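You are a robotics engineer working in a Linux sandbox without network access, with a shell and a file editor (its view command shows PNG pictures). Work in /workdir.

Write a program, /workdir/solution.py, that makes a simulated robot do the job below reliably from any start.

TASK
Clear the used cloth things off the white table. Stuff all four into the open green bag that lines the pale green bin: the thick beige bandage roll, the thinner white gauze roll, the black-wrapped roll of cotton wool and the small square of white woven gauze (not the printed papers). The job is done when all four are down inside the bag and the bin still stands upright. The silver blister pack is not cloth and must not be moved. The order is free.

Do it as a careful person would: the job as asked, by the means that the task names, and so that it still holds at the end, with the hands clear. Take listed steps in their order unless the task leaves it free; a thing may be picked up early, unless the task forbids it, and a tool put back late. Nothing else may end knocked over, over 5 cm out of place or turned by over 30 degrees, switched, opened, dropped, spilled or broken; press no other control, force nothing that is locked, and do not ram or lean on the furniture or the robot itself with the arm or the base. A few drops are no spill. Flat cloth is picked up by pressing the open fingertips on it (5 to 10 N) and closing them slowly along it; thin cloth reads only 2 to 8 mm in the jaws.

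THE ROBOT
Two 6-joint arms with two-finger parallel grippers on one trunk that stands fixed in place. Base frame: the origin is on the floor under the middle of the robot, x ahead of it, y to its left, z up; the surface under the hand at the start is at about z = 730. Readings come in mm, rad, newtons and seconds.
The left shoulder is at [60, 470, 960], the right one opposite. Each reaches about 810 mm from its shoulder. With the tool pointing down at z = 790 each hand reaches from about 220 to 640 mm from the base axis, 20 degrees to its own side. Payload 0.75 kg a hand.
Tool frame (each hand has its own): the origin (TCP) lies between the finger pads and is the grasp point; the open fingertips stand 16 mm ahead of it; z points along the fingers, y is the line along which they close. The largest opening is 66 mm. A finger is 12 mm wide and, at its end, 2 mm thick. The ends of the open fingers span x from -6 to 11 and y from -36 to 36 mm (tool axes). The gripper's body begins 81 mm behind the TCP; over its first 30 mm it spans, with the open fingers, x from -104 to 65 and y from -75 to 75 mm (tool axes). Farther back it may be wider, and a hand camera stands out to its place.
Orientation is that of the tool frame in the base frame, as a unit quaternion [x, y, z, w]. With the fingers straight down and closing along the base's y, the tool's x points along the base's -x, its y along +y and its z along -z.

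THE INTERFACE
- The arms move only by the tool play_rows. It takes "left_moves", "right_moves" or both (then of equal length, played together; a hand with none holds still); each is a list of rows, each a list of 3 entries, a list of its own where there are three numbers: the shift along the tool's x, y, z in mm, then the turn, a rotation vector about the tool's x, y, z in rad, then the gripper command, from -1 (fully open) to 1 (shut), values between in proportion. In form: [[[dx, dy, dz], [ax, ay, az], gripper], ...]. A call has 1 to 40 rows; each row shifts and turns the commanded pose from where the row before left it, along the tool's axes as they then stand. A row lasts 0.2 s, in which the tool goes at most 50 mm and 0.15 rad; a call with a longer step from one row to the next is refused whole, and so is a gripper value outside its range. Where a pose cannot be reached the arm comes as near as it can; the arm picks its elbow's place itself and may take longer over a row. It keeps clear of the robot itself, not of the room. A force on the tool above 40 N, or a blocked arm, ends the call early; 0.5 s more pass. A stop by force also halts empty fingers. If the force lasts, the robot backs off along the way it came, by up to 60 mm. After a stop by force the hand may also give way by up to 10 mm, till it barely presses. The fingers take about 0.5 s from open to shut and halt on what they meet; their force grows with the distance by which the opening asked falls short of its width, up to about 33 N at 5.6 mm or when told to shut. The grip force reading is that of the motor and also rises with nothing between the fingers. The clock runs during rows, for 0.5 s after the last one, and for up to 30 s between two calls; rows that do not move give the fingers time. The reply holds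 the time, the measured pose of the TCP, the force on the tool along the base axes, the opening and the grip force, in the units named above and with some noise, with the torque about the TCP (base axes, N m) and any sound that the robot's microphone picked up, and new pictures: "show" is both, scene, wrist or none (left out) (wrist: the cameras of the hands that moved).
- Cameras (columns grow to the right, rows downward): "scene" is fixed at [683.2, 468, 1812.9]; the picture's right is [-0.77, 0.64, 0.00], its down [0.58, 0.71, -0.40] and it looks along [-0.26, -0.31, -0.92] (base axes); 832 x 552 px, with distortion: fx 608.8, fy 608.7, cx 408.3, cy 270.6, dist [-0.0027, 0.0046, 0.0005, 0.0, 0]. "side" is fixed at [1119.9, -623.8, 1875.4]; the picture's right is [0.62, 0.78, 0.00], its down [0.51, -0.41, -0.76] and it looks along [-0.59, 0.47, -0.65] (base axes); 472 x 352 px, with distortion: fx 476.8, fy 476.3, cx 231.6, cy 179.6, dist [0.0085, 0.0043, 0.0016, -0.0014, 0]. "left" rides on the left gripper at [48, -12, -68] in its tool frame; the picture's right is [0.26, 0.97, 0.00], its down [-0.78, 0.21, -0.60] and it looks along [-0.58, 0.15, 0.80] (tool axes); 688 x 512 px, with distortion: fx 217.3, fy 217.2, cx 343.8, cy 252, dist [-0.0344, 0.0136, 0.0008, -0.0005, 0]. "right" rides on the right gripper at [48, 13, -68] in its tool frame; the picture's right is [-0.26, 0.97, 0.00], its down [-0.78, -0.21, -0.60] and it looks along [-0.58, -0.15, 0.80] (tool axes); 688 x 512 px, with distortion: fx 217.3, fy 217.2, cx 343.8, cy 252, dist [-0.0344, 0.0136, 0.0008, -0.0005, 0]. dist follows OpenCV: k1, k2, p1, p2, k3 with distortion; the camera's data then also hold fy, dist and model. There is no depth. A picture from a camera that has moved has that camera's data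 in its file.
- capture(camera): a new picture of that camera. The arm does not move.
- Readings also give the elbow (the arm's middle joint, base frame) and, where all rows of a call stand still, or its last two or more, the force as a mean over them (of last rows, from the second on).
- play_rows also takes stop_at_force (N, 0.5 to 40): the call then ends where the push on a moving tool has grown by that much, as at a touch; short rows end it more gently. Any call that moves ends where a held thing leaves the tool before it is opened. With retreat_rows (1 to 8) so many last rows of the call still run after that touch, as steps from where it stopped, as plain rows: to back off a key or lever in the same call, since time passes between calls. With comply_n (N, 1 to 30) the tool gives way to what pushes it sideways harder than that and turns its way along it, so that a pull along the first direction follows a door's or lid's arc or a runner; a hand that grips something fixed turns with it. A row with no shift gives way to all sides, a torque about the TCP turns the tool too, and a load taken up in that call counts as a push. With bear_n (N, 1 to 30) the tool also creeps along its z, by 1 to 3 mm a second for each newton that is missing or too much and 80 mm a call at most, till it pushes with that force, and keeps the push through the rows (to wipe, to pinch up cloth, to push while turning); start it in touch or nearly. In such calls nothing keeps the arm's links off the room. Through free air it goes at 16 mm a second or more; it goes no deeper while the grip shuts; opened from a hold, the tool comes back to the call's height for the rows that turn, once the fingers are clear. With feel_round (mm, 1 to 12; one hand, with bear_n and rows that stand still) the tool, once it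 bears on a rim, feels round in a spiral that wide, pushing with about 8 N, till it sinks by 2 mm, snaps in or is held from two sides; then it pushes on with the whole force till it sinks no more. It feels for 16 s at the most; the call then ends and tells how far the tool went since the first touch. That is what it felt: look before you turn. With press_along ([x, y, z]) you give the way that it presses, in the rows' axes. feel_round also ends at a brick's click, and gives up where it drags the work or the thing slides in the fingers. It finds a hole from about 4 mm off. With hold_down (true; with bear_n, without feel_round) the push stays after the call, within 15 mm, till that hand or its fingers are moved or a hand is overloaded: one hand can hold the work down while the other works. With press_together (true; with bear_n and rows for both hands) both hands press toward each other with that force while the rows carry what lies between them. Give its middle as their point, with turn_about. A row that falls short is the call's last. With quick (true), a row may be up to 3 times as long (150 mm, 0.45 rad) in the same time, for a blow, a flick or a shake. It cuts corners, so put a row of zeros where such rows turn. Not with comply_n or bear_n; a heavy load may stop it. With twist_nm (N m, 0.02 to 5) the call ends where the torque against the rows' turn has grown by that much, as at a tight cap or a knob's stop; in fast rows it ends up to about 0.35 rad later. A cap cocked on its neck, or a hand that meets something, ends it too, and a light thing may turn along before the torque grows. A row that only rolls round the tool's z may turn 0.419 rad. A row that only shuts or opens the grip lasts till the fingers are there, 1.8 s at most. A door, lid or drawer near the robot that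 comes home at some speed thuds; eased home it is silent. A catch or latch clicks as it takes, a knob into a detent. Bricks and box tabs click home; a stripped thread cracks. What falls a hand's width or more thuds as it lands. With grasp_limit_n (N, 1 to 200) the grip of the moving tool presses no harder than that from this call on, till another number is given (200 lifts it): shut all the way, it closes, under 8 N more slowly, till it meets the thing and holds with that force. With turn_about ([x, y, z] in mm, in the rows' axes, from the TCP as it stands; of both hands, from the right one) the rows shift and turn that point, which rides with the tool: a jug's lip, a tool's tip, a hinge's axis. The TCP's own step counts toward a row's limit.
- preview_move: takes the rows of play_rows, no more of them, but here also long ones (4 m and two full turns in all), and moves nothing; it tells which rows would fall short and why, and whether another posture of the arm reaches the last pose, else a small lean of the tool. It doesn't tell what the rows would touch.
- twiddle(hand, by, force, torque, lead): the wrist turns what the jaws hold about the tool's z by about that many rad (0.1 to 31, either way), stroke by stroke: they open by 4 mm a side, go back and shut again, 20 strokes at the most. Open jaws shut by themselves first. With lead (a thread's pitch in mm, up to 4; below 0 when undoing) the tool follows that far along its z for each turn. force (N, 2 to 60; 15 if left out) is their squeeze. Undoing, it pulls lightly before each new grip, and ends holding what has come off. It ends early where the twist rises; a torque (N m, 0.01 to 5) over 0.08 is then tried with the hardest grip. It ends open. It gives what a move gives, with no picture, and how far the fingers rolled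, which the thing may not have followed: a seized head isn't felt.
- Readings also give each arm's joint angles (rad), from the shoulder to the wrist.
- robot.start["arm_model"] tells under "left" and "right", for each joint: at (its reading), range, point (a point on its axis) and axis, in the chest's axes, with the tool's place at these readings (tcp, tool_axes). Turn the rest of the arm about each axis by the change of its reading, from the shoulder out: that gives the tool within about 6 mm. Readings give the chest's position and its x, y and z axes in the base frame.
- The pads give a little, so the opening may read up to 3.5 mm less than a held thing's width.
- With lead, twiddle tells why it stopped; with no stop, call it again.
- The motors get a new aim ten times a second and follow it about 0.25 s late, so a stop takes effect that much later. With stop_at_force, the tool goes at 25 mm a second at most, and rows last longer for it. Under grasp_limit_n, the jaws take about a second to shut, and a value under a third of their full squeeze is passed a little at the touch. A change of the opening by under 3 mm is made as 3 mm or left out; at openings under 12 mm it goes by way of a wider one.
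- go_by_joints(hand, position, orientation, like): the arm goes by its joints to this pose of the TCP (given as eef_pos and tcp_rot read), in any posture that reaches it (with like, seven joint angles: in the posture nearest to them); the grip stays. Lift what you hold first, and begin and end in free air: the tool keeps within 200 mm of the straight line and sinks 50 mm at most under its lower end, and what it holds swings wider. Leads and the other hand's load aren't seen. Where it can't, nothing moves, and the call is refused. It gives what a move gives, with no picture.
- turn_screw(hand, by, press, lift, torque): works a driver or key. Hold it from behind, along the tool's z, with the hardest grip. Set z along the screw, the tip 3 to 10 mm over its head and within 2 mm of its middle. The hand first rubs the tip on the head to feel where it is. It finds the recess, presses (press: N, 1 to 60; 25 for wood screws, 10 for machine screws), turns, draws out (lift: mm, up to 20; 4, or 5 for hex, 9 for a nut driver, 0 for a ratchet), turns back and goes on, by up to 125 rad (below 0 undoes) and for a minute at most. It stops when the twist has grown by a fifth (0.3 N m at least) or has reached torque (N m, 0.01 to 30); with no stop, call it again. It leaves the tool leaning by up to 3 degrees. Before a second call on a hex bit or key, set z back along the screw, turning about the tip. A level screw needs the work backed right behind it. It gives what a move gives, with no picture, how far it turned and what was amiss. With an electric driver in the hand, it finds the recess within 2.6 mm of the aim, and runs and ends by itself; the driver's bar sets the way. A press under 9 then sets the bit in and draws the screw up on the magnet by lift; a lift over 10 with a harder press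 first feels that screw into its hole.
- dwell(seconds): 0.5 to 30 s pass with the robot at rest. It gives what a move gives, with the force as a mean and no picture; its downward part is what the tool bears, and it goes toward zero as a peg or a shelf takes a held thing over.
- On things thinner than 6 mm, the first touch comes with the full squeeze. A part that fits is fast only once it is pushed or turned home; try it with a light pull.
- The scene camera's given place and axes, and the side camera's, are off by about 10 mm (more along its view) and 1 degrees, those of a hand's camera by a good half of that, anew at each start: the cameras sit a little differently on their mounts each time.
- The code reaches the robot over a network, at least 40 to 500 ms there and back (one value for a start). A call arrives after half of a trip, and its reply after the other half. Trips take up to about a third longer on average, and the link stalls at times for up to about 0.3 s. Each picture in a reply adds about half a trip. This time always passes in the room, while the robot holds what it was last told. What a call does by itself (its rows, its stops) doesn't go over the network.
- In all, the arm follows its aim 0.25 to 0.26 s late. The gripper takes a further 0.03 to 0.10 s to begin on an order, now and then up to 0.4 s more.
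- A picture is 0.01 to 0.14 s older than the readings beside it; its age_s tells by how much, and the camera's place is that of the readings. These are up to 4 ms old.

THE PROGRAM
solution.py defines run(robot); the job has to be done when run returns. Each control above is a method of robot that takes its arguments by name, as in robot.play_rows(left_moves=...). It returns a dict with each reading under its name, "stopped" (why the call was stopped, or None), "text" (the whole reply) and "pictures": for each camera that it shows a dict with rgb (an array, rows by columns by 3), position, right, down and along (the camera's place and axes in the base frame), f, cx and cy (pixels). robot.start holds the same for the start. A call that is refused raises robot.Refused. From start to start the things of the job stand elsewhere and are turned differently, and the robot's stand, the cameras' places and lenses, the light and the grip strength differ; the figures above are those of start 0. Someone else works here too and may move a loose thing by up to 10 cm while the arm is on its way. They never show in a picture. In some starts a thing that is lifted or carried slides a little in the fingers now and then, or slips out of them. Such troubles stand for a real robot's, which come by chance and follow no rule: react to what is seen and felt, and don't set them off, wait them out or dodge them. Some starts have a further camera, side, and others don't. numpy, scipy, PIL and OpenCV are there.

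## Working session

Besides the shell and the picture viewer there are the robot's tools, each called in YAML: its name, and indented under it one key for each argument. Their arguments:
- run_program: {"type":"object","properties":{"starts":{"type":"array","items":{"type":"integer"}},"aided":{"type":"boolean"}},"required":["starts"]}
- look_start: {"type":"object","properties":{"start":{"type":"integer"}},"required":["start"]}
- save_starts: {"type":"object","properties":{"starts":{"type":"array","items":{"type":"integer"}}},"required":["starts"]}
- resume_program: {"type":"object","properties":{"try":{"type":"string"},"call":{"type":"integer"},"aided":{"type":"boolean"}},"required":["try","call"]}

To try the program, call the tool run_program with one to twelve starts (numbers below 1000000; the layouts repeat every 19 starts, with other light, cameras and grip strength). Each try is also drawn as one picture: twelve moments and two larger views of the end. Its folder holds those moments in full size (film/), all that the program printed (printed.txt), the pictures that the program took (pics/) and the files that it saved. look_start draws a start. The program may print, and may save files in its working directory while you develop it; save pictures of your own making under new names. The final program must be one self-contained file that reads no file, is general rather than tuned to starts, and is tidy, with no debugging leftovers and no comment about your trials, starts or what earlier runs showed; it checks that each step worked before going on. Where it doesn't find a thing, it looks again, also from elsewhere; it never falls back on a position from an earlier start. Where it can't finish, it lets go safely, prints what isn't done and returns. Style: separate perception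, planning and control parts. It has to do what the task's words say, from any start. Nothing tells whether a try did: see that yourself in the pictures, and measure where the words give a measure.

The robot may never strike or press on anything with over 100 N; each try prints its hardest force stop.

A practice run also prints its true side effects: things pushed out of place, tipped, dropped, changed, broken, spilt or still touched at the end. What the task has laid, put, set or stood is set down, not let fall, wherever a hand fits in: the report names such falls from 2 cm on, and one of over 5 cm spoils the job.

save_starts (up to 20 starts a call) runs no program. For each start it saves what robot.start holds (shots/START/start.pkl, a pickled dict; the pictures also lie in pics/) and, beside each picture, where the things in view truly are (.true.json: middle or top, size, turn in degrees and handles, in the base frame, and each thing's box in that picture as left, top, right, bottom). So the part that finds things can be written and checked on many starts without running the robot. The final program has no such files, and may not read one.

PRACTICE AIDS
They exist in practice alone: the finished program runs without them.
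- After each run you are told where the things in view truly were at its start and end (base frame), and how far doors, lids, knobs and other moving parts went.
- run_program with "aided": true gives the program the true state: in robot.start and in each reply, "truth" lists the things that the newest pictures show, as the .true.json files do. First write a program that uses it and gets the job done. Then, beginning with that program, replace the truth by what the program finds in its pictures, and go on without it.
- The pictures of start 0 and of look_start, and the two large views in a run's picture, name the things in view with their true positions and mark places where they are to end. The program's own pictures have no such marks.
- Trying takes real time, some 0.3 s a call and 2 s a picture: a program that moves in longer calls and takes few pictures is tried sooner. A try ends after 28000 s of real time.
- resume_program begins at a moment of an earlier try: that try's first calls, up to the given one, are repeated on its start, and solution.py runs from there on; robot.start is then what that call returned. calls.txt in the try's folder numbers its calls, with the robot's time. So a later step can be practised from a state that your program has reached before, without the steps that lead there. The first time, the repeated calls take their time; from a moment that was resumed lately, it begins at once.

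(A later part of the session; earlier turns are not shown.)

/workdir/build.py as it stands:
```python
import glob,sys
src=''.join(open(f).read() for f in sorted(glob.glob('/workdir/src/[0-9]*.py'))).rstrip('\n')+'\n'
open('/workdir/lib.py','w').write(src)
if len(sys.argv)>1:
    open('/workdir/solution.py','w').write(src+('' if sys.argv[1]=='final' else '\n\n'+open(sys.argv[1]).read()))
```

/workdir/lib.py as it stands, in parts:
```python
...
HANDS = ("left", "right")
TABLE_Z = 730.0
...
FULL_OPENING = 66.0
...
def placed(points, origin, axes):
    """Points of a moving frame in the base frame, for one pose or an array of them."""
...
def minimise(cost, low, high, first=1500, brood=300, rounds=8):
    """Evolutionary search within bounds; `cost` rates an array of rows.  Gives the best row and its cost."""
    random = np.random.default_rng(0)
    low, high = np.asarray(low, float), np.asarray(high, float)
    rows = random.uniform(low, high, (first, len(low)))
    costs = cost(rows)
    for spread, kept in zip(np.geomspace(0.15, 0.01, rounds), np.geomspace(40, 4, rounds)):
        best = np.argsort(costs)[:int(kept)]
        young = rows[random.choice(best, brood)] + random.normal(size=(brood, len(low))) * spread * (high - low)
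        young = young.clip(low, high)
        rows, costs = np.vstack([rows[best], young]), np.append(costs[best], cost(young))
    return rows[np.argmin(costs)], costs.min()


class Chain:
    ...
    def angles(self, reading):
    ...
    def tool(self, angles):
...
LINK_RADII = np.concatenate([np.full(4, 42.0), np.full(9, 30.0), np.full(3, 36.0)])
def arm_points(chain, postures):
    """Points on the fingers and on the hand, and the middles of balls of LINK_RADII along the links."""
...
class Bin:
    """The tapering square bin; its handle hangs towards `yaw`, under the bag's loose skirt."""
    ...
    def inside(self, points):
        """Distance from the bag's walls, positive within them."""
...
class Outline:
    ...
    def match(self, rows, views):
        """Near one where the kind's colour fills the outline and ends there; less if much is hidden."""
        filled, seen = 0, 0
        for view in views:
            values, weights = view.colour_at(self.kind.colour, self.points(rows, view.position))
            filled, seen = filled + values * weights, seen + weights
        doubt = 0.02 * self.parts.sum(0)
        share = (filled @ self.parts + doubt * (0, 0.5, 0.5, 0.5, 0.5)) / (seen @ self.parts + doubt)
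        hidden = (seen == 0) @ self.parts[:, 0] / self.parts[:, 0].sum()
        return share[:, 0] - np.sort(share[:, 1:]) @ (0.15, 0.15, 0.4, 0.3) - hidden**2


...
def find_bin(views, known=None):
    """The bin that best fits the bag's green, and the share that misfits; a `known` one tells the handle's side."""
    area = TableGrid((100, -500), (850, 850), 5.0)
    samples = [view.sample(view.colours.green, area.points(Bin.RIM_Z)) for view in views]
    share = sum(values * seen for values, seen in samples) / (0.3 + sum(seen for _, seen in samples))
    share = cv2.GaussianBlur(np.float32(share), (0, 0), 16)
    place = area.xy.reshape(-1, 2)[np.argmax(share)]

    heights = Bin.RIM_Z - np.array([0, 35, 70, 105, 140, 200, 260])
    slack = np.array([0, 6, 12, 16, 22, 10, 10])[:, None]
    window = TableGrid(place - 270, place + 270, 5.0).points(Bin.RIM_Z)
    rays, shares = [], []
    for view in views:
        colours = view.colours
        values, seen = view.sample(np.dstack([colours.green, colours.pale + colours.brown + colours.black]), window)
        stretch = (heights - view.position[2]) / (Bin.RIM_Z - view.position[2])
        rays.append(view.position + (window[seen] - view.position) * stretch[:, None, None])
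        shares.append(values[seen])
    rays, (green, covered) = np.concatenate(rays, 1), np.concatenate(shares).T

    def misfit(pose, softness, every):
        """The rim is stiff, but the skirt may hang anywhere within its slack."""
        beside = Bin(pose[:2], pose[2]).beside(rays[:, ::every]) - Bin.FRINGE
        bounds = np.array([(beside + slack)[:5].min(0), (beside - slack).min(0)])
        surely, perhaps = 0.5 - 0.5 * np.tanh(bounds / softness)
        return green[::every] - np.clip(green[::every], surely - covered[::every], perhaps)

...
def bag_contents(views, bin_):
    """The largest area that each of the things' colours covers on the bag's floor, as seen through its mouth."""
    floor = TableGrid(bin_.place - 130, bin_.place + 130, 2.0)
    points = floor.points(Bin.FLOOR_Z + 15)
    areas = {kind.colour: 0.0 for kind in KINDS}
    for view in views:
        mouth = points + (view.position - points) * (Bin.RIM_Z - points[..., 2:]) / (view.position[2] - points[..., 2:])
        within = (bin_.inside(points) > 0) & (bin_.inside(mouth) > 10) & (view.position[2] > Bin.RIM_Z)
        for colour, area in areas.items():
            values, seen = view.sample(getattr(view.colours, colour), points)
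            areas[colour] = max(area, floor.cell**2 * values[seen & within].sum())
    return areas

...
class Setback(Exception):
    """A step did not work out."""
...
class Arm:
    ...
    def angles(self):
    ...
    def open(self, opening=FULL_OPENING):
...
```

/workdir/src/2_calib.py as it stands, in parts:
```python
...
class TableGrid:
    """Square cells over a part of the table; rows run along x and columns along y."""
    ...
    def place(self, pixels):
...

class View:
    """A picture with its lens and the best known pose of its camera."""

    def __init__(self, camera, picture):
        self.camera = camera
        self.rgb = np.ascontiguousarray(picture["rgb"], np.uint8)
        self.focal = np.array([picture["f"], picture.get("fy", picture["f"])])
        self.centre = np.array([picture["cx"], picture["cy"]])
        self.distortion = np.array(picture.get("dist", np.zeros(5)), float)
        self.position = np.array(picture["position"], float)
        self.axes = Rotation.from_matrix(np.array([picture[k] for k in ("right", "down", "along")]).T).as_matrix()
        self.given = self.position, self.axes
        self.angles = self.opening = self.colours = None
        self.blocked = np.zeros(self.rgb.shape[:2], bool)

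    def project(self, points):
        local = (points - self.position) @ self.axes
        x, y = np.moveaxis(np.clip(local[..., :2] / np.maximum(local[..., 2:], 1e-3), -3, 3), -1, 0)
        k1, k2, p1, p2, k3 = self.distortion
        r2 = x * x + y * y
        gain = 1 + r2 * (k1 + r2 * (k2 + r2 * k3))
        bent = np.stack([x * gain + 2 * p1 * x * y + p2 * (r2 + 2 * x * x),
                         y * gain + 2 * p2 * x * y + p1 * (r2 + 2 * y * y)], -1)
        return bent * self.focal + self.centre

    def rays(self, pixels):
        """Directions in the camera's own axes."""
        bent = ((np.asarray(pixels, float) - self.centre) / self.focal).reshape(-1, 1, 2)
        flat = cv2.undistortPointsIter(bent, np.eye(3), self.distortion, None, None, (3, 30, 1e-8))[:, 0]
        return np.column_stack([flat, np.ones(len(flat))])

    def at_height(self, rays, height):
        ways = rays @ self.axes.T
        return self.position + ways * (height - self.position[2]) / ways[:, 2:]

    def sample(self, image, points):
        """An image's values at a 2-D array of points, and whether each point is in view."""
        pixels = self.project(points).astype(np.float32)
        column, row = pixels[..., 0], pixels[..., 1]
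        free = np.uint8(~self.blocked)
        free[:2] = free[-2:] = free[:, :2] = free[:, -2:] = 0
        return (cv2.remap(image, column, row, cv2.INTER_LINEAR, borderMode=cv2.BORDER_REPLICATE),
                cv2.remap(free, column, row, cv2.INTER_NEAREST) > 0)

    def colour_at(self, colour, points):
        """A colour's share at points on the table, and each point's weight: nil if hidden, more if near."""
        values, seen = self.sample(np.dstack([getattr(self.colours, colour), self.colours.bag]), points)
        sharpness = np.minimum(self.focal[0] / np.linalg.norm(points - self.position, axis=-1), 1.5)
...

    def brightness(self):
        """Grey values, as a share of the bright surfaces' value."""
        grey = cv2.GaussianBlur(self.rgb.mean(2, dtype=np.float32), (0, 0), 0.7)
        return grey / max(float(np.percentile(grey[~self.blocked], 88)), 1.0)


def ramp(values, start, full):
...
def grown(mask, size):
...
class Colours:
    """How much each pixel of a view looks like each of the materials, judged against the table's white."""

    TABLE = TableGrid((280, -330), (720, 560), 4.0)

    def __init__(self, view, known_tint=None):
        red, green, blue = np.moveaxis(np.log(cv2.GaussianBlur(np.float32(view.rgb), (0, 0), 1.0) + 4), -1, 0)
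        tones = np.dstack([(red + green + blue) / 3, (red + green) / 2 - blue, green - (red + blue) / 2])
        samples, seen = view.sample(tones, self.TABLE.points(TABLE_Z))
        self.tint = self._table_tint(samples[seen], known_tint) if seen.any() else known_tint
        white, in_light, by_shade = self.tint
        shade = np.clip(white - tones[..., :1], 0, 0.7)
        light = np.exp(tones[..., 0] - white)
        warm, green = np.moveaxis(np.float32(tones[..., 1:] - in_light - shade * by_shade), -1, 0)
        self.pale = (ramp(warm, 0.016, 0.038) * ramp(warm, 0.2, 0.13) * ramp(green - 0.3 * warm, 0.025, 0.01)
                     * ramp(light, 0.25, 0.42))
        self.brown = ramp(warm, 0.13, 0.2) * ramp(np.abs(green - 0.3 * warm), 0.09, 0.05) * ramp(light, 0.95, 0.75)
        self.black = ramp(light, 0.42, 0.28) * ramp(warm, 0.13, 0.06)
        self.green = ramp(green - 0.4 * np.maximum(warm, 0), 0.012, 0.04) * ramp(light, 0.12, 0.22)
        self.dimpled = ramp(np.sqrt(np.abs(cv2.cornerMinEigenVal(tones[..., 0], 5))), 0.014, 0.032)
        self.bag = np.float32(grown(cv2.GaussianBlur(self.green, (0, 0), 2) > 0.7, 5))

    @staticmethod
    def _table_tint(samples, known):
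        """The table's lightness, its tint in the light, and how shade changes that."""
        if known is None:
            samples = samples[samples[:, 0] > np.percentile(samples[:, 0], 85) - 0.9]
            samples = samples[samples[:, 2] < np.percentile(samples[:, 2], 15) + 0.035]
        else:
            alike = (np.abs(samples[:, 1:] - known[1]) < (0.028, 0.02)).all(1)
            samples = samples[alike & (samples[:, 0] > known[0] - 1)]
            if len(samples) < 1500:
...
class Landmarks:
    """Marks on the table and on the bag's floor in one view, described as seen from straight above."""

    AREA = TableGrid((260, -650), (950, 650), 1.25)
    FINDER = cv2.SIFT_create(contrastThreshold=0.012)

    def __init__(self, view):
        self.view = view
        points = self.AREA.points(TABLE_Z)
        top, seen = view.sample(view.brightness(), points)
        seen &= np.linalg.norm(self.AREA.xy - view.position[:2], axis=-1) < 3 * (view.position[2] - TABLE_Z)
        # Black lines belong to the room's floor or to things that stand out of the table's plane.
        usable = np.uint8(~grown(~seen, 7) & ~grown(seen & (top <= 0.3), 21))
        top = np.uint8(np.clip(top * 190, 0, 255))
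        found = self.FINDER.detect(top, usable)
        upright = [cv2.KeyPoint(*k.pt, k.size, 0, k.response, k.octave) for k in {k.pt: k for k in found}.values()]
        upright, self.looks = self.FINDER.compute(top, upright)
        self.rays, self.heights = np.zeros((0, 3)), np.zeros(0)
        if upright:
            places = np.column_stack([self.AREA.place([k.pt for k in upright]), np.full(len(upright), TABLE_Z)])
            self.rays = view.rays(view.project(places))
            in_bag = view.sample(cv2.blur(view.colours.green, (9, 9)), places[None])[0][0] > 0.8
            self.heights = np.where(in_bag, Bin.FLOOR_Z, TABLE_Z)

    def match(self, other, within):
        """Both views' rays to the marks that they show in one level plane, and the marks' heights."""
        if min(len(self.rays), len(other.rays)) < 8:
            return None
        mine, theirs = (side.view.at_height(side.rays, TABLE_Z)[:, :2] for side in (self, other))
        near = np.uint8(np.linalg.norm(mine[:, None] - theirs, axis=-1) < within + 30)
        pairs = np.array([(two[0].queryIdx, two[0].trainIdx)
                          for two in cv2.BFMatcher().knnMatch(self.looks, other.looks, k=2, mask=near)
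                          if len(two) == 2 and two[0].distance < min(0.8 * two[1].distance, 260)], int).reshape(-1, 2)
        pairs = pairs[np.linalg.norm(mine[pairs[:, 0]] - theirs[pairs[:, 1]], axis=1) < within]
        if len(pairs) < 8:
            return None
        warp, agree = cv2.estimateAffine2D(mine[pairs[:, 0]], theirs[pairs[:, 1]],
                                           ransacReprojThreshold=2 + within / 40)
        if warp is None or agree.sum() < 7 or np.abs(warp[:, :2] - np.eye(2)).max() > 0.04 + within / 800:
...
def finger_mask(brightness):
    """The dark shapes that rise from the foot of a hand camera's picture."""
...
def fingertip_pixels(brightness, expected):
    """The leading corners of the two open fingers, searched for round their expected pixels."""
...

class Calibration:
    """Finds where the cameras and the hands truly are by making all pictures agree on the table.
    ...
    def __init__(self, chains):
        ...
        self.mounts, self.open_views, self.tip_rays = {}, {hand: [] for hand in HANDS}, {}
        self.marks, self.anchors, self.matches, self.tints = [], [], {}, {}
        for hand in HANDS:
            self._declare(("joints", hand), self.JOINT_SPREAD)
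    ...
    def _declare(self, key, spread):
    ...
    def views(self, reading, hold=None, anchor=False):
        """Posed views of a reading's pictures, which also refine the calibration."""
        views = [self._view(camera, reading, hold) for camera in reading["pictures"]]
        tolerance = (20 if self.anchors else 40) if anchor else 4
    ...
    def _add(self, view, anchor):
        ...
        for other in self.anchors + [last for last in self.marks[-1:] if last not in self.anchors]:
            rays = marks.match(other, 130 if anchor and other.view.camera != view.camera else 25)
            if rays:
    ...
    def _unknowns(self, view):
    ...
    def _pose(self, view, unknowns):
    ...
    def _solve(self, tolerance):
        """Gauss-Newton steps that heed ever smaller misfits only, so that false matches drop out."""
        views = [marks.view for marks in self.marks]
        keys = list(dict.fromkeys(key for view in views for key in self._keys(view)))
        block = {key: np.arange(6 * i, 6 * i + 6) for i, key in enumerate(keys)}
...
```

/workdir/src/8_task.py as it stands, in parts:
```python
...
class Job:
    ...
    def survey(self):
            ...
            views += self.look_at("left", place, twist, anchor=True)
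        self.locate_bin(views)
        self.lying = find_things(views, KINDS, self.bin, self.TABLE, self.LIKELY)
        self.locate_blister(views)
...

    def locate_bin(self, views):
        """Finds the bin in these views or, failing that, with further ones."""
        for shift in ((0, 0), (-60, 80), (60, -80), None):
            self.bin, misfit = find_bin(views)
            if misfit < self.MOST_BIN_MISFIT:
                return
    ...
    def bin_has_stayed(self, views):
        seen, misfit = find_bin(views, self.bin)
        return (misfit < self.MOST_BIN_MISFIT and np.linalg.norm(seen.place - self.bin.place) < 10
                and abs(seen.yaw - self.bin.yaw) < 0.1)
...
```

```bash
cd /workdir; cat src/7_control.py; ls src; cat vv.py; cat t18.py
```

```text
# ======================================================================== Control

class Setback(Exception):
    """A step did not work out."""


class Link:
    """The way to the robot; keeps its newest reading."""

    def __init__(self, robot):
        self.robot, self.reading = robot, robot.start

    def play(self, hand, rows, show="none", **options):
        """Plays rows for one hand; gives the reason if they were stopped on the way."""
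        try:
            self.reading = self.robot.play_rows(**{f"{hand}_moves": rows}, show=show, **options)
        except self.robot.Refused as refusal:
            return f"refused: {refusal}"
        return self.reading["stopped"]


class Arm:
    """Moves one hand through true postures, allowing for the sag and the friction of its soft joints."""

    ROW_TURN, MOST_ROWS = 0.11, 40
    FRICTION, REVERSAL = np.radians([0.25, 1.0, 0.5, 0.3, 0.4, 0.3]), np.radians(1.0)
    PRESS = 6.5
    MOST_LAG, MOST_PUSH = 6.0, 12.0
    EMPTY_OPENING = 0.9

    def __init__(self, link, chain):
        self.link, self.chain, self.hand = link, chain, chain.hand
        self.aim = chain.tool(self.angles)
        self.drag = np.zeros(6)
        self.grip = -1.0

    @property
    def angles(self):
        return self.chain.angles(self.link.reading)

    @property
    def posture(self):
        return self.angles + self.chain.offsets

    @property
    def pose(self):
        return self.chain.tool(self.posture)

    @property
    def opening(self):
        return self.link.reading[f"{self.hand}_opening"]

    @property
    def holding(self):
        return self.grip == 1 and self.opening > self.EMPTY_OPENING

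    def is_near(self, tcp, axes):
        return np.linalg.norm(self.pose[0] - tcp) < 30 and np.linalg.norm(rotation_vector(self.pose[1].T @ axes)) < 0.25

    def _play(self, poses, grips, show="none", **options):
        poses = [self.aim, *poses]
        rows = [[((tcp - start) @ axes).tolist(), rotation_vector(axes.T @ turned).tolist(), grip]
                for (start, axes), (tcp, turned), grip in zip(poses, poses[1:], grips)]
        stopped = self.link.play(self.hand, rows, show, **options)
        self.aim, self.grip = poses[-1], grips[-1]
        if stopped:
            self.aim, self.drag = self.chain.tool(self.angles), np.zeros(6)
            raise Setback(f"the {self.hand} arm stopped: {stopped.split(';')[0]}")

    def _work_fingers(self, grips, **options):
        self._play([self.aim] * len(grips), grips, **options)

    def _aims(self, postures):
        """The angles to aim at: ahead of the postures by the present sag, and by friction as joints reverse."""
        lead = self.chain.solve(*self.aim) - self.posture - self.FRICTION * self.drag
        aims = []
        for posture, travel in zip(postures, np.diff(postures, axis=0, prepend=[self.posture])):
            self.drag = np.clip(self.drag + travel / self.REVERSAL, -1, 1)
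            aims.append(posture + lead + self.FRICTION * self.drag)
        return np.array(aims)

    def _paced(self, aims, step):
        """Poses through these angles, one to a row, that begin and end slowly."""
        tcps, tools = self.chain.tool(aims)
        tcps, tools = np.vstack([[self.aim[0]], tcps]), Rotation.from_matrix(np.vstack([[self.aim[1]], tools]))
        sizes = np.maximum(np.linalg.norm(np.diff(tcps, axis=0), axis=1) / step,
                           (tools[:-1].inv() * tools[1:]).magnitude() / self.ROW_TURN)
        along = np.append(0, np.cumsum(sizes + 1e-6))
        count = int(along[-1]) + 3
        pace = np.minimum(np.minimum(np.arange(1, count + 1), np.arange(count, 0, -1)), 3)
        marks = np.minimum(np.cumsum(pace) / pace.sum() * along[-1], along[-1])
        return list(zip(np.column_stack([np.interp(marks, along, column) for column in tcps.T]),
                        Slerp(along, tools)(marks).as_matrix()))

    def follow(self, postures, step=30.0):
        """Plays a path at `step` a row at the most."""
        poses = self._paced(self._aims(postures), step)
        for first in range(0, len(poses), self.MOST_ROWS):
            self._play(poses[first:first + self.MOST_ROWS], [self.grip] * self.MOST_ROWS)

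    def slide(self, stroke, shares):
        """Goes along a stroke in stages, each of which makes up for the error of the one before."""
        for share in shares:
            self.follow(straight(self.chain, self.pose, (stroke.at(share), stroke.axes)), 20.0)

    def descend(self, stroke, shares):
        """Slides down a stroke, and gives up where the hand stays behind and is pushed up."""
        for share in shares:
            self.slide(stroke, [share])
            lag = (self.pose[0] - stroke.at(share)) @ unit(stroke.back)
            if lag > self.MOST_LAG and self.link.reading[f"{self.hand}_ft_force"][2] > self.MOST_PUSH:
                raise Setback(f"something is in the {self.hand} hand's way")

    def withdraw(self, stroke):
        """Goes back up a stroke from wherever on it the hand is."""
        reached = (self.pose[0] - stroke.tcp) @ stroke.back / (stroke.back @ stroke.back)
        self.slide(stroke, [share for share in (0.25, 0.55) if share > reached + 0.1] + [1])

    def _bear(self, grips):
        """Sinks until the hand presses lightly, and keeps that up while the fingers work; tells how far it sank."""
        height = self.pose[0][2]
        self._work_fingers(grips, bear_n=self.PRESS, press_along=(-UP @ self.aim[1]).tolist())
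        sunk = height - self.pose[0][2]
        self.aim = self.aim[0] - sunk * UP, self.aim[1]
        return sunk

    def set_down(self, lowest):
        """Sinks until the held thing bears on something, or the hand is down at this height."""
        while self.pose[0][2] > lowest and self._bear([self.grip] * 8) > 6:
            pass

    def pinch(self):
        """Presses the fingertips on the table and draws them together slowly."""
        self._bear([self.grip] * 14 + np.linspace(self.grip, 1, 16).tolist() + [1.0] * 3)

    def grasp(self):
        self._work_fingers([-0.5, 0.0, 0.5] + [1.0] * 4)

    def open(self, opening=FULL_OPENING):
        self._work_fingers([1 - 2 * opening / FULL_OPENING] * 4)

    def settle(self):
        self._work_fingers([self.grip] * 3)

    def photograph(self, show):
        self._work_fingers([self.grip], show=show)
        return self.link.reading
1_geometry.py
2_calib.py
4_find.py
6_plan.py
7_control.py
8_task.py
from lib import *
import pickle,glob
np.set_printoptions(suppress=True,precision=1,linewidth=200)
def dec(b,f):
    a=cv2.imdecode(b,0)
    return cv2.imdecode(a if a.shape[1]==1 else b,f)
def loadviews(d):
    out=[]
    for t,vs,T in pickle.load(open(f'{d}/views.pkl','rb')):
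        V=[]
        for x in vs:
            v=View.__new__(View);v.__dict__.update(x);v.rgb=dec(v.rgb,1);v.blocked=dec(v.blocked,0)>0;V.append(v)
        out.append((t,V,T))
    return out
def colour(v):
    if v.colours is None: v.colours=Colours(v,v.tint)
    return v
def bright(v): return np.uint8(np.clip(v.rgb[...,::-1]*(200/np.percentile(v.rgb,92)),0,255)).copy()
def evid(v):
    c=colour(v).colours;e=np.dstack([c.black+c.pale,c.green+c.pale,c.brown+c.pale]).clip(0,1);e[v.blocked]=e[v.blocked]*.3+.3
    return np.uint8(e*255)
def tile(ims,nc,w=688,h=512):
    o=[]
    for im in ims:
        s=min(w/im.shape[1],h/im.shape[0]);im=cv2.resize(im,None,fx=s,fy=s,interpolation=cv2.INTER_AREA);c=np.zeros((h,w,3),np.uint8);c[:im.shape[0],:im.shape[1]]=im[:h,:w];o.append(c)
    while len(o)%nc:o.append(o[0]*0)
    cv2.imwrite('v/a.png',np.vstack([np.hstack(o[i:i+nc]) for i in range(0,len(o),nc)]))
if __name__=='__main__':
    import sys
    L=loadviews(glob.glob('runs/'+sys.argv[1])[0]);ims=[]
    for a in sys.argv[2:]:
        for v in L[int(a.rstrip('h'))][1]:
            if a[-1]=='h' and v.camera not in HANDS: continue
            ims+=[bright(v)]+([evid(v)] if v.tint else [])
    tile(ims,4,400,300) if len(ims)>4 else tile(ims,2)
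from lib import *
from util import load,truth
import time,sys
np.set_printoptions(suppress=True,precision=0,linewidth=200)
NAMES={'gauze swab':(SQUARE,21),'gauze bandage':(GAUZE,91),'crepe bandage':(BANDAGE,17),'cotton wool roll':(COTTON,1)}
rng=np.random.default_rng(int(sys.argv[1]));N=0;bad=0
for s in range(int(sys.argv[1]),19,2):
    st=load(s);T=truth(s);ch={h:Chain(h,st) for h in HANDS}
    th=[Thing(k,np.array(T[n]['centre'][:2]),np.radians(y)) for n,(k,y) in NAMES.items()]
    B=Bin(np.array(T['waste bin']['centre'][:2]),np.radians(T['waste bin']['yaw']))
    for i,x0 in enumerate(th):
        for rep in range(4):
            while 1:
                x=Thing(x0.kind,x0.place+heading(rng.uniform(0,7))[:2]*rng.uniform(40,100),x0.yaw+rng.uniform(-.5,.5))
                if B.beside(x.spine()).min()>x.kind.width/2+10 and x.place[0]>th[0].place[0]-35: break
            sp=Space(B,[x],None);N+=1
            k=plan_grasp(ch['left'],sp,x)
            if k is None:
                r=plan_grasp(ch['right'],sp,x);bad+=r is None
                print(s,x.kind.name,x.place,'beside %.0f'%B.beside(x.centre),'right',r and round(r.cost,1),flush=True)
print(N,bad)
```

```bash
cd /workdir; cp -r src src_bak1; cp lib.py lib_old.py; cat ed.py; cat > e1.py <<'E'
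import re
p='src/2_calib.py';s=open(p).read()
def sub(a,b,n=1):
    global s
    assert s.count(a)==n,(a,s.count(a))
    s=s.replace(a,b)
def between(a,b,new):
    global s
    i=s.index(a);j=s.index(b,i);s=s[:i]+new+s[j:]
between('class View:','    def project(','''class Camera:
    """A camera's lens, and its best known pose when it took one picture."""

    def __init__(self, name, picture):
        self.name = name
        self.focal = np.array([picture["f"], picture.get("fy", picture["f"])])
        self.centre = np.array([picture["cx"], picture["cy"]])
        self.distortion = np.array(picture.get("dist", np.zeros(5)), float)
        self.position = np.array(picture["position"], float)
        self.axes = Rotation.from_matrix(np.array([picture[k] for k in ("right", "down", "along")]).T).as_matrix()
        self.given = self.position, self.axes
        self.angles = None          # of the arm that carries it

''')
between('    def sample(self, image','    def brightness(','''
class View:
    """A picture, the camera that took it, and the pixels that the robot itself hides."""

    def __init__(self, name, picture):
        self.camera = Camera(name, picture)
        self.rgb = np.ascontiguousarray(picture["rgb"], np.uint8)
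        self.blocked = np.zeros(self.rgb.shape[:2], bool)
        self.colours = None

    def sample(self, image, points):
        """An image's values at a 2-D array of points, and whether each point is in view."""
        pixels = self.camera.project(points).astype(np.float32)
        column, row = pixels[..., 0], pixels[..., 1]
        free = np.uint8(~self.blocked)
        free[:2] = free[-2:] = free[:, :2] = free[:, -2:] = 0
        return (cv2.remap(image, column, row, cv2.INTER_LINEAR, borderMode=cv2.BORDER_REPLICATE),
                cv2.remap(free, column, row, cv2.INTER_NEAREST) > 0)

    def shares(self, points, *colours):
        """The share of each of these colours at a 2-D array of points, then whether each point is in view."""
        values, seen = self.sample(cv2.merge([self.colours.images[colour] for colour in colours]), points)
        return *np.moveaxis(np.atleast_3d(values) / Colours.FULL, -1, 0), seen

    def colour_at(self, colour, points):
        """A colour's share at points on the table, and each point's weight: nil if hidden, more if near."""
        share, bag, seen = self.shares(points, colour, "bag")
        sharpness = np.minimum(self.camera.focal[0] / np.linalg.norm(points - self.camera.position, axis=-1), 1.5)
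        return share, sharpness * (seen & (bag < 0.5))

    def block(self, points, radii):
        """Marks the pixels that balls round these points cover."""
        camera, mask = self.camera, np.uint8(self.blocked)
        depths = (points - camera.position) @ camera.axes[:, 2]
        for pixel, radius, depth in zip(camera.project(points), np.broadcast_to(radii, len(points)), depths):
            if depth > 1.2 * radius:
                cv2.circle(mask, np.int32(pixel).tolist(), int(radius * camera.focal[0] / depth), 1, -1)
        self.blocked = mask > 0

''')
sub('''    TABLE = TableGrid((280, -330), (720, 560), 4.0)
''','''    TABLE = TableGrid((280, -330), (720, 560), 4.0)
    FULL = 255
''')
between('        warm, green = np.moveaxis(np.float32(','    @staticmethod\n    def _table_tint','''        warm, green = np.moveaxis(tones[..., 1:] - np.float32(in_light) - shade * np.float32(by_shade), -1, 0)
        shares = {
            "pale": (ramp(warm, 0.016, 0.038) * ramp(warm, 0.2, 0.13) * ramp(green - 0.3 * warm, 0.025, 0.01)
                     * ramp(light, 0.25, 0.42)),
            "brown": ramp(warm, 0.13, 0.2) * ramp(np.abs(green - 0.3 * warm), 0.09, 0.05) * ramp(light, 0.95, 0.75),
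            "black": ramp(light, 0.42, 0.28) * ramp(warm, 0.13, 0.06),
            "green": ramp(green - 0.4 * np.maximum(warm, 0), 0.012, 0.04) * ramp(light, 0.12, 0.22),
            "dimpled": ramp(np.sqrt(np.abs(cv2.cornerMinEigenVal(tones[..., 0], 5))), 0.014, 0.032)}
        shares["bag"] = grown(cv2.GaussianBlur(shares["green"], (0, 0), 2) > 0.7, 5)
        self.images = {colour: np.uint8(np.rint(self.FULL * share)) for colour, share in shares.items()}

''')
between('    FINDER = cv2.SIFT_create','    def match(self, other','''    FINDER = cv2.SIFT_create(contrastThreshold=0.012)
    STRIP, OVERLAP = 192, 64

    def __init__(self, view):
        camera = self.camera = view.camera
        strips = [self._strip(view, first) for first in range(0, self.AREA.xy.shape[1], self.STRIP)]
        places, self.looks = (np.concatenate(parts) for parts in zip(*strips))
        self.rays, self.heights = np.zeros((0, 3)), np.zeros(0)
        if len(places):
            self.rays = camera.rays(camera.project(places))
            green = view.sample(cv2.blur(view.colours.images["green"], (9, 9)), places[None])[0][0]
            self.heights = np.where(green > 0.8 * Colours.FULL, Bin.FLOOR_Z, TABLE_Z)

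    def _strip(self, view, first):
        """Places and looks of the marks in one strip of the area; all of it at once would take much memory."""
        left = max(first - self.OVERLAP, 0)
        points = self.AREA.points(TABLE_Z)[:, left:first + self.STRIP + self.OVERLAP]
        top, seen = view.sample(view.brightness, points)
        position = view.camera.position
        seen &= np.linalg.norm(points[..., :2] - position[:2], axis=-1) < 3 * (position[2] - TABLE_Z)
        # Black lines belong to the room's floor or to things that stand out of the table's plane.
        usable = np.uint8(~grown(~seen, 7) & ~grown(seen & (top <= 0.3), 21))
        usable[:, :first - left] = usable[:, first - left + self.STRIP:] = 0
        top = np.uint8(np.clip(top * 190, 0, 255))
        found = {k.pt: k for k in self.FINDER.detect(top, usable)} if usable.any() else {}
        if not found:
            return np.zeros((0, 3)), np.zeros((0, 128), np.float32)
        upright, looks = self.FINDER.compute(top, [cv2.KeyPoint(*k.pt, k.size, 0, k.response, k.octave)
                                                   for k in found.values()])
        places = self.AREA.place(np.add([k.pt for k in upright], (left, 0)))
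        return np.column_stack([places, np.full(len(places), TABLE_Z)]), looks

''')
sub('side.view.at_height','side.camera.at_height')
i=s.index('class Calibration:');head,cal=s[:i],s[i:]
s=cal
sub('''        self.marks, self.anchors, self.matches, self.tints = [], [], {}, {}
''','''        self.cameras, self.anchors, self.latest, self.matches, self.tints = [], [], [], {}, {}
''')
between('        views = [self._view(camera','    @staticmethod\n    def _keys','''        views = [self._view(name, reading, hold) for name in reading["pictures"]]
        tolerance = (20 if self.anchors else 40) if anchor else 4
        for view in views:
            self._add(view, anchor)
            if anchor and self._is_open(view.camera.name, reading):
                self._find_fingertips(view)
        self._solve(tolerance)
        return views

    @staticmethod
    def _is_open(name, reading):
        return name in HANDS and reading[f"{name}_opening"] > FULL_OPENING - 1.5

    def _view(self, name, reading, hold):
        view = View(name, reading["pictures"][name])
        camera = view.camera
        if name in HANDS:
            alike = self.open_views[name] if self._is_open(name, reading) else []
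            fingers = np.uint8(finger_mask(np.max(alike + [view.brightness()], 0)))
            view.blocked = grown(cv2.morphologyEx(fingers, cv2.MORPH_CLOSE, np.ones((21, 21))), 7)
            camera.angles = self.chains[name].angles(reading)
            tcp, axes = self.chains[name].tool(camera.angles)
            self.mounts.setdefault(name, ((camera.position - tcp) @ axes, axes.T @ camera.axes))
            self._declare(camera, self.PLAY_SPREAD)
        else:
            self._declare(name, self.FIXED_SPREAD)
        camera.position, camera.axes = self._pose(camera, self._unknowns(camera))
        for hand, chain in self.chains.items():
            posture = chain.angles(reading) + chain.offsets
            if hand != name:
                fingers, palm, links = arm_points(chain, posture)
                view.block(np.vstack([fingers, palm]), 28)
                view.block(links, LINK_RADII + 22)
            if hold and hold.hand == hand:
                view.block(placed(hold.points, *chain.tool(posture)), hold.radius + 10)
        view.colours = Colours(view, self.tints.get(name))
        self.tints[name] = view.colours.tint
        return view

    def _add(self, view, anchor):
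        """Ties a view to the anchor views and the latest one; an anchor stays for all later views."""
        marks = Landmarks(view)
        for other in self.anchors + self.latest:
            rays = marks.match(other, 130 if anchor and other.camera.name != view.camera.name else 25)
            if rays:
                self.matches[view.camera, other.camera] = rays
        self.cameras.append(view.camera)
        self.anchors, self.latest = (self.anchors + [marks], []) if anchor else (self.anchors, [marks])

    def _find_fingertips(self, view):
        camera = view.camera
        self.open_views[camera.name].append(view.brightness())
        tcp, axes = self.chains[camera.name].tool(camera.angles)
        local = (tcp + self.TIP_CORNERS @ axes.T - camera.given[0]) @ camera.given[1]
        expected = local[:, :2] / local[:, 2:] * camera.focal + camera.centre
        pixels = fingertip_pixels(np.max(self.open_views[camera.name], 0), expected)
        if pixels is not None:
            self.tip_rays[camera.name] = camera.rays(pixels)

''')
j=s.index('    @staticmethod\n    def _keys');a,b=s[:j],s[j:]
b=b.replace('        views = [marks.view for marks in self.marks]\n','        views = self.cameras\n').replace('view.camera','view.name')
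b=re.sub(r'\bviews\b','cameras',b);b=re.sub(r'\bview\b','camera',b)
s=head+a+b
s=s.replace('''        strips = [self._strip(view, first) for first in range(0, self.AREA.xy.shape[1], self.STRIP)]
''','''        brightness = view.brightness()
        strips = [self._strip(view, brightness, first) for first in range(0, self.AREA.xy.shape[1], self.STRIP)]
''').replace('def _strip(self, view, first)','def _strip(self, view, brightness, first)').replace('view.sample(view.brightness, points)','view.sample(brightness, points)')
open(p,'w').write(s)

p='src/4_find.py';s=open(p).read()
s=s.replace('self.points(rows, view.position)','self.points(rows, view.camera.position)')
sub('view.sample(view.colours.green, area.points(Bin.RIM_Z))','view.shares(area.points(Bin.RIM_Z), "green")')
between('        colours = view.colours\n','    rays, (green','''        green, *others, seen = view.shares(window, "green", "pale", "brown", "black")
        position = view.camera.position
        stretch = (heights - position[2]) / (Bin.RIM_Z - position[2])
        rays.append(position + (window[seen] - position) * stretch[:, None, None])
        shares.append([green[seen], sum(others)[seen]])
''')
sub('np.concatenate(shares).T','np.concatenate(shares, 1)')
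between('        mouth = points','        for colour, area in','''        position = view.camera.position
        mouth = points + (position - points) * (Bin.RIM_Z - points[..., 2:]) / (position[2] - points[..., 2:])
        within = (bin_.inside(points) > 0) & (bin_.inside(mouth) > 10) & (position[2] > Bin.RIM_Z)
''')
sub('view.sample(getattr(view.colours, colour), points)','view.shares(points, colour)')
open(p,'w').write(s)

p='src/1_geometry.py';s=open(p).read()
sub('''    costs = cost(rows)
''','''    costs = np.concatenate([cost(rows[start:start + 1500]) for start in range(0, first, 1500)])
''')
open(p,'w').write(s)
E
python3 e1.py && python3 build.py && sed -i 's/^print(\[len(m.rays) for m in c.marks\])/print([len(m.rays) for m in c.anchors])/; s/g(.VmRSS.)/g("RssAnon")/' t19.py && OMP_NUM_THREADS=1 python3 t19.py; sed -n '/def _keys/,$p' src/2_calib.py; awk 'length>120{print FILENAME": "FNR}' src/*.py
```

```text
def sub(p,*pairs):
    p='/workdir/'+p;s=open(p).read()
    for a,b in pairs:
        assert s.count(a)==1,(p,a,s.count(a))
        s=s.replace(a,b)
    open(p,'w').write(s)
def between(p,a,b,new):
    p='/workdir/'+p;s=open(p).read();i=s.index(a);j=s.index(b,i) if b else len(s)
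    open(p,'w').write(s[:i]+new+s[j:])
bare                   now    3 peak   10  cpu 0.0
import                 now   52 peak  109  cpu 0.4
load                   now   56 peak  105  cpu 0.4
views                  now  105 peak  182  cpu 2.2
[552, 399, 778, 236]
bin                    now  111 peak  172  cpu 3.5
things                 now  111 peak  173  cpu 4.4
grasp bandage roll     now  111 peak  174  cpu 4.8
grasp gauze square     now  111 peak  174  cpu 5.2
grasp gauze roll       now  111 peak  174  cpu 5.4
grasp cotton wool roll now  111 peak  174  cpu 5.6
release                now  104 peak  202  cpu 5.8
route                  now  104 peak  166  cpu 6.9
24 more views          now  114 peak  201  cpu 18.5
    def _keys(camera):
        return [("joints", camera.name), ("mount", camera.name), camera] if camera.name in HANDS else [camera.name]

    def _unknowns(self, camera):
        return np.concatenate([self.values[key] for key in self._keys(camera)])

    def _seat(self, hand, error):
        place, axes = self.mounts[hand]
        return place + error[..., :3], rotation(error[..., 3:]) @ axes

    def _tool(self, camera, unknowns):
        tcp, axes = self.chains[camera.name].tool(camera.angles + unknowns[..., :6])
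        return tcp + unknowns[..., 12:15], rotation(unknowns[..., 15:]) @ axes

    def _pose(self, camera, unknowns):
        if camera.name not in HANDS:
            return camera.given[0] + unknowns[..., :3], rotation(unknowns[..., 3:]) @ camera.given[1]
        tcp, axes = self._tool(camera, unknowns)
        place, seat = self._seat(camera.name, unknowns[..., 6:12])
        return tcp + (axes @ place[..., None])[..., 0], axes @ seat

    def _tip_misfit(self, hand, error):
        place, axes = self._seat(hand, error)
        local = (self.TIP_CORNERS - place) @ axes
        return (local[:, :2] / local[:, 2:] - self.tip_rays[hand][:, :2]).ravel() / 0.003

    @staticmethod
    def _mark_misfit(positions, ways, focals, heights):
        """How far apart pairs of rays meet their marks' level, in pixels."""
        reach = ways * (heights[:, None] - positions[..., 2:]) / ways[..., 2:]
        ends, pixel_size = positions + reach, np.linalg.norm(reach, axis=-1) / focals
        return (ends[0] - ends[1])[:, :2] / np.hypot(*pixel_size)[:, None]

    def _mark_equations(self, cameras, tolerance):
        """Weighted misfits of all matched marks, and their slopes by the cameras' poses."""
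        index = np.array([np.concatenate([np.full(len(rays[0]), cameras.index(pair[side]))
                                          for pair, rays in self.matches.items()]) for side in (0, 1)])
        ways = np.array([np.concatenate([rays[side] @ pair[side].axes.T for pair, rays in self.matches.items()])
                         for side in (0, 1)])
        positions = np.array([camera.position for camera in cameras])[index]
        focals = np.array([camera.focal[0] for camera in cameras])[index]
        heights = np.concatenate([match[2] for match in self.matches.values()])
        misfit = self._mark_misfit(positions, ways, focals, heights)
        slopes = np.zeros(misfit.shape + (2, 6))
        for side, k in product((0, 1), range(6)):
            nudged, step = [positions.copy(), ways.copy()], np.eye(3)[k % 3] * 1e-5
            nudged[k // 3][side] += step if k < 3 else np.cross(step, ways[side])
            slopes[:, :, side, k] = (self._mark_misfit(*nudged, focals, heights) - misfit) / 1e-5
        weight = 0.7 / np.sqrt(1 + (misfit**2).sum(1) / tolerance**2)
        columns = np.broadcast_to(6 * index.T[:, None, :, None] + np.arange(6), slopes.shape)
        matrix = sparse.csr_matrix(((slopes * weight[:, None, None, None]).ravel(), columns.ravel(),
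                                    np.arange(0, slopes.size + 1, 12)), shape=(misfit.size, 6 * len(cameras)))
        return matrix, (misfit * weight[:, None]).ravel()

    def _solve(self, tolerance):
        """Gauss-Newton steps that heed ever smaller misfits only, so that false matches drop out."""
        cameras = self.cameras
        keys = list(dict.fromkeys(key for camera in cameras for key in self._keys(camera)))
        block = {key: np.arange(6 * i, 6 * i + 6) for i, key in enumerate(keys)}
        stiffness = np.concatenate([self.spreads[key] for key in keys])**-2.0
        while tolerance > 0.25:
            normal, gradient = np.diag(stiffness), stiffness * np.concatenate([self.values[key] for key in keys])
            if self.matches:
                by_unknowns = np.zeros((6 * len(cameras), 6 * len(keys)))
                for i, camera in enumerate(cameras):
                    unknowns = self._unknowns(camera)
                    position, axes = self._pose(camera, unknowns + 1e-5 * np.eye(len(unknowns)))
                    change = np.hstack([position - camera.position, rotation_vector(axes @ camera.axes.T)])
                    by_unknowns[6 * i:6 * i + 6, np.concatenate([block[k] for k in self._keys(camera)])] = change.T / 1e-5
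                slopes, misfit = self._mark_equations(cameras, max(tolerance, 0.6))
                normal += by_unknowns.T @ ((slopes.T @ slopes) @ by_unknowns)
                gradient += by_unknowns.T @ (slopes.T @ misfit)
            for hand in self.tip_rays:
                error, rows = self.values["mount", hand], block["mount", hand]
                slopes = optimize.approx_fprime(error, lambda e: self._tip_misfit(hand, e), 1e-6)
                normal[np.ix_(rows, rows)] += slopes.T @ slopes
                gradient[rows] += slopes.T @ self._tip_misfit(hand, error)
            step = np.linalg.solve(normal, gradient)
            for key in keys:
                self.values[key] = self.values[key] - step[block[key]]
            for camera in cameras:
                camera.position, camera.axes = self._pose(camera, self._unknowns(camera))
            tolerance *= 0.7
        for hand, chain in self.chains.items():
            chain.offsets = self.values["joints", hand]

src/2_calib.py: 387
```

```bash
cd /workdir; for r in runs/01[123]*; do echo "$r $(grep '  bin \[' $r/trace.txt | sed 's/None//; s/ *bin//' | cut -c1-34 | tr -s ' ' | tr '\n' '|')"; done | cut -c1-260
```

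```text
runs/011_start101  0.0 [514.2 343. ] 9 0.058 | 17.6 [520.3 336.3] 10 0.050 | 58.5 [523.7 335.4] 9 0.066 | 130.1 [518.4 334.8] 9 0.072 | 201.2 [514.9 333.5] 7 0.064 | 269.9 [521. 332.3] 9 0.061 |
runs/011_start102  0.0 [502. 324.6] 171 0.051 | 16.9 [500. 326.2] 174 0.051 | 58.1 [493.2 329.1] 175 0.052 | 129.9 [486.1 329.4] 174 0.037 | 129.9 [486.3 329.2] 174 0.037 | 140.4 [492.4 327.7] 175 0.051 | 205.2 [492.6 327. ] 175 0.068 | 274.1 [494.7 326.4] 175
runs/011_start200  0.0 [433.4 292.5] 322 0.023 | 15.9 [437.6 284.2] 322 0.034 | 60.4 [444.3 286.5] 324 0.016 | 125.2 [440. 281.1] 324 0.012 | 196.6 [440.7 283.2] 323 0.022 | 262.9 [440.3 283.5] 323 0.025 |
runs/011_start201  0.0 [445.6 341.9] 266 0.032 | 16.7 [441. 334.9] 267 0.044 | 62.1 [443.4 331.5] 268 0.052 | 133.4 [434.6 334.2] 268 0.043 | 207.6 [437.7 337.5] 266 0.057 | 271.1 [443.1 331.8] 268 0.053 |
runs/011_start202  0.0 [437.6 373.1] 52 0.028 | 16.1 [431.2 368.3] 52 0.035 | 61.4 [433.9 365.7] 52 0.055 | 123.3 [433.3 368.2] 51 0.047 | 185.9 [438.1 368.9] 51 0.051 | 255.0 [426. 366.3] 51 0.062 |
runs/011_start203  0.0 [397.6 352.3] 272 0.024 | 15.9 [391.4 350. ] 273 0.041 | 58.7 [395.1 347.7] 271 0.026 | 122.5 [391.7 346.4] 272 0.017 | 182.8 [395.9 344.3] 272 0.024 | 247.2 [391.8 344.5] 272 0.019 |
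runs/011_start204  0.0 [435.2 274.4] 333 0.023 | 16.5 [443. 271.7] 333 0.035 | 63.6 [440.5 275.6] 334 0.014 | 126.8 [436.6 274.7] 333 0.016 | 190.9 [437.9 274. ] 334 0.015 | 257.7 [439.5 272. ] 333 0.017 |
runs/011_start205  0.0 [421.9 380.3] 29 0.024 | 16.1 [419.1 375.8] 28 0.031 | 63.3 [413.3 371.4] 30 0.046 | 123.0 [415.3 370.1] 29 0.051 | 182.4 [408.8 371.2] 31 0.051 | 182.4 [408.6 371. ] 31 0.050 | 190.0 [414.5 371.1] 27 0.056 | 254.9 [413.3 371.1] 29 0.045
runs/012_start300  0.0 [410.7 376.7] 28 0.034 (arr| 18.0 [415. 373.2] 28 0.038 (arr| 356.8 [417.5 372.1] 28 0.018 (arr| 426.3 [412. 372.3] 26 0.019 (arr| 595.5 [412.8 373.9] 27 0.024 (arr| 667.4 [405.1 370.6] 25 0.035 (arr| 667.4 [405.6 370.8] 25 0.035 (arr| 6
runs/012_start301  0.0 [489.9 325.9] 153 0.047 (ar| 16.6 [503.6 327.1] 153 0.056 (ar| 199.5 [508.2 332.1] 154 0.064 (ar| 261.6 [507.9 332.6] 155 0.044 (ar| 330.4 [506.7 331.1] 154 0.062 (ar| 441.3 [514.1 329.5] 154 0.069 (ar| 441.3 [513.9 329.5] 154 0.069 (ar|
runs/012_start302  0.0 [473.9 379.6] 160 0.019 (ar| 17.8 [471.7 378.3] 161 0.026 (ar| 205.4 [477.1 375. ] 159 0.027 (ar| 268.4 [471.4 379.3] 158 0.056 (ar| 372.8 [471.2 376.7] 159 0.033 (ar| 439.1 [472.2 377.4] 159 0.058 (ar|
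runs/012_start303  0.0 [435.8 274.2] 82 0.033 (arr| 18.1 [438.1 274.3] 82 0.044 (arr| 447.8 [440.6 276.5] 82 0.023 (arr| 527.5 [437.1 277.4] 83 0.014 (arr| 837.1 [440.2 273.9] 81 0.018 (arr|
runs/012_start304  0.0 [403.8 329. ] 313 0.027 (ar| 18.1 [399.8 329.1] 313 0.041 (ar| 269.4 [395.1 327.1] 312 0.055 (ar|
runs/012_start305  0.0 [434.1 373.7] 255 0.036 (ar| 19.0 [444.4 368.8] 256 0.040 (ar| 230.7 [443.8 367.5] 255 0.040 (ar| 300.4 [443.9 370.5] 252 0.053 (ar| 477.2 [449.4 368.8] 255 0.091 (ar|
runs/013_start1000  0.0 [433.8 366.7] 52 0.022 | 18.3 [429.4 365.5] 52 0.031 | 67.2 [429.3 362.8] 53 0.008 | 134.7 [430. 366.3] 54 0.004 | 245.5 [434.2 367.3] 54 0.017 | 383.7 [430.5 365.7] 52 0.015 |
runs/013_start1001  0.0 [392.8 346.7] 271 0.020 | 18.1 [394.2 347.5] 272 0.035 | 65.8 [391.7 343.5] 271 0.017 | 130.7 [388.1 344. ] 273 0.012 | 237.6 [389.4 342.7] 271 0.016 | 369.0 [387.9 346. ] 272 0.035 |
runs/013_start1002  0.0 [436.1 269.3] 333 0.027 | 17.0 [436.4 269.8] 333 0.039 | 64.8 [440.3 270.8] 333 0.030 | 132.5 [439.2 268.4] 334 0.009 |
runs/013_start1003  0.0 [419.4 383. ] 29 0.012 | 18.3 [417.7 377.5] 28 0.020 | 68.5 [412.5 372.8] 30 0.021 | 136.8 [413.2 374.6] 28 0.025 | 238.4 [410.5 374.2] 28 0.018 | 380.2 [411.3 374.3] 29 0.014 |
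runs/013_start1004  0.0 [495.4 325.1] 151 0.036 | 16.7 [505.5 322.9] 151 0.049 | 60.6 [506.1 326.4] 154 0.031 | 131.9 [505.8 326.8] 154 0.032 |
runs/013_start1005  0.0 [468.7 373.1] 161 0.035 | 17.6 [475.9 378.3] 161 0.032 | 72.8 [471.3 377. ] 160 0.061 | 137.3 [473.4 378.4] 161 0.057 | 276.2 [462.3 380.6] 160 0.044 | 276.2 [461.9 380.3] 160 0.044 | 282.5 [459.8 380.4] 161 0.043 | 388.1 [471.6 378.7] 
runs/013_start1006  0.0 [432. 270.9] 82 0.032 | 16.6 [434.9 274.9] 82 0.045 | 64.5 [438.8 272.9] 81 0.030 | 127.1 [437.1 274. ] 80 0.029 | 314.4 [436.5 270.5] 81 0.028 | 421.5 [436.5 268.7] 82 0.045 |
runs/013_start1007  0.0 [395. 327.3] 313 0.019 | 19.2 [398.8 329.4] 313 0.036 | 64.1 [394.5 327.8] 312 0.038 | 137.0 [394.1 329.8] 311 0.036 | 252.6 [399.9 327. ] 314 0.031 | 397.1 [393.8 333.3] 310 0.029 |
runs/013_start1008  0.0 [441. 387.6] 255 0.033 | 18.8 [447.6 373.2] 255 0.041 | 70.3 [453.9 367.4] 254 0.024 | 133.8 [448.3 371.1] 256 0.023 | 201.3 [454.4 367.6] 254 0.031 | 338.9 [454.3 368.7] 254 0.028 |
runs/013_start1009  0.0 [412.5 345.3] 151 0.030 | 16.6 [424.6 344.1] 151 0.031 | 62.4 [425.8 344.6] 150 0.021 | 120.1 [424.2 344.3] 150 0.015 |
runs/013_start1010  0.0 [407.1 233.4] 69 0.064 | 16.8 [408.7 230.7] 69 0.062 | 67.9 [409.3 233.1] 66 0.051 | 133.7 [407.9 237.1] 65 0.031 | 328.8 [409.7 234.9] 68 0.037 |
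runs/013_start1011  0.0 [468.5 319.3] 3 0.041 | 17.7 [464.9 316.6] 5 0.055 | 66.7 [465. 319.8] 2 0.046 | 134.7 [467.7 322.4] 2 0.063 | 261.6 [469.3 321.9] 3 0.055 | 400.4 [469.3 320.6] 3 0.052 |
```

```bash
cd /workdir; python3 - <<'E'
from ed import *
sub('src/8_task.py',('''    def locate_bin(self, views):
''','''    def locate_bin(self, views, known=None):
'''),('''            self.bin, misfit = find_bin(views)
''','''            self.bin, misfit = find_bin(views, known)
'''),('seen.place - self.bin.place) < 10','seen.place - self.bin.place) < 16'),
('''            self.locate_bin(views)
        raise Setback("no way''','''            self.locate_bin(views, self.bin)
        raise Setback("no way'''))
E
python3 build.py dev.py; python3 -c "import solution"
```

```text
(no output)
```

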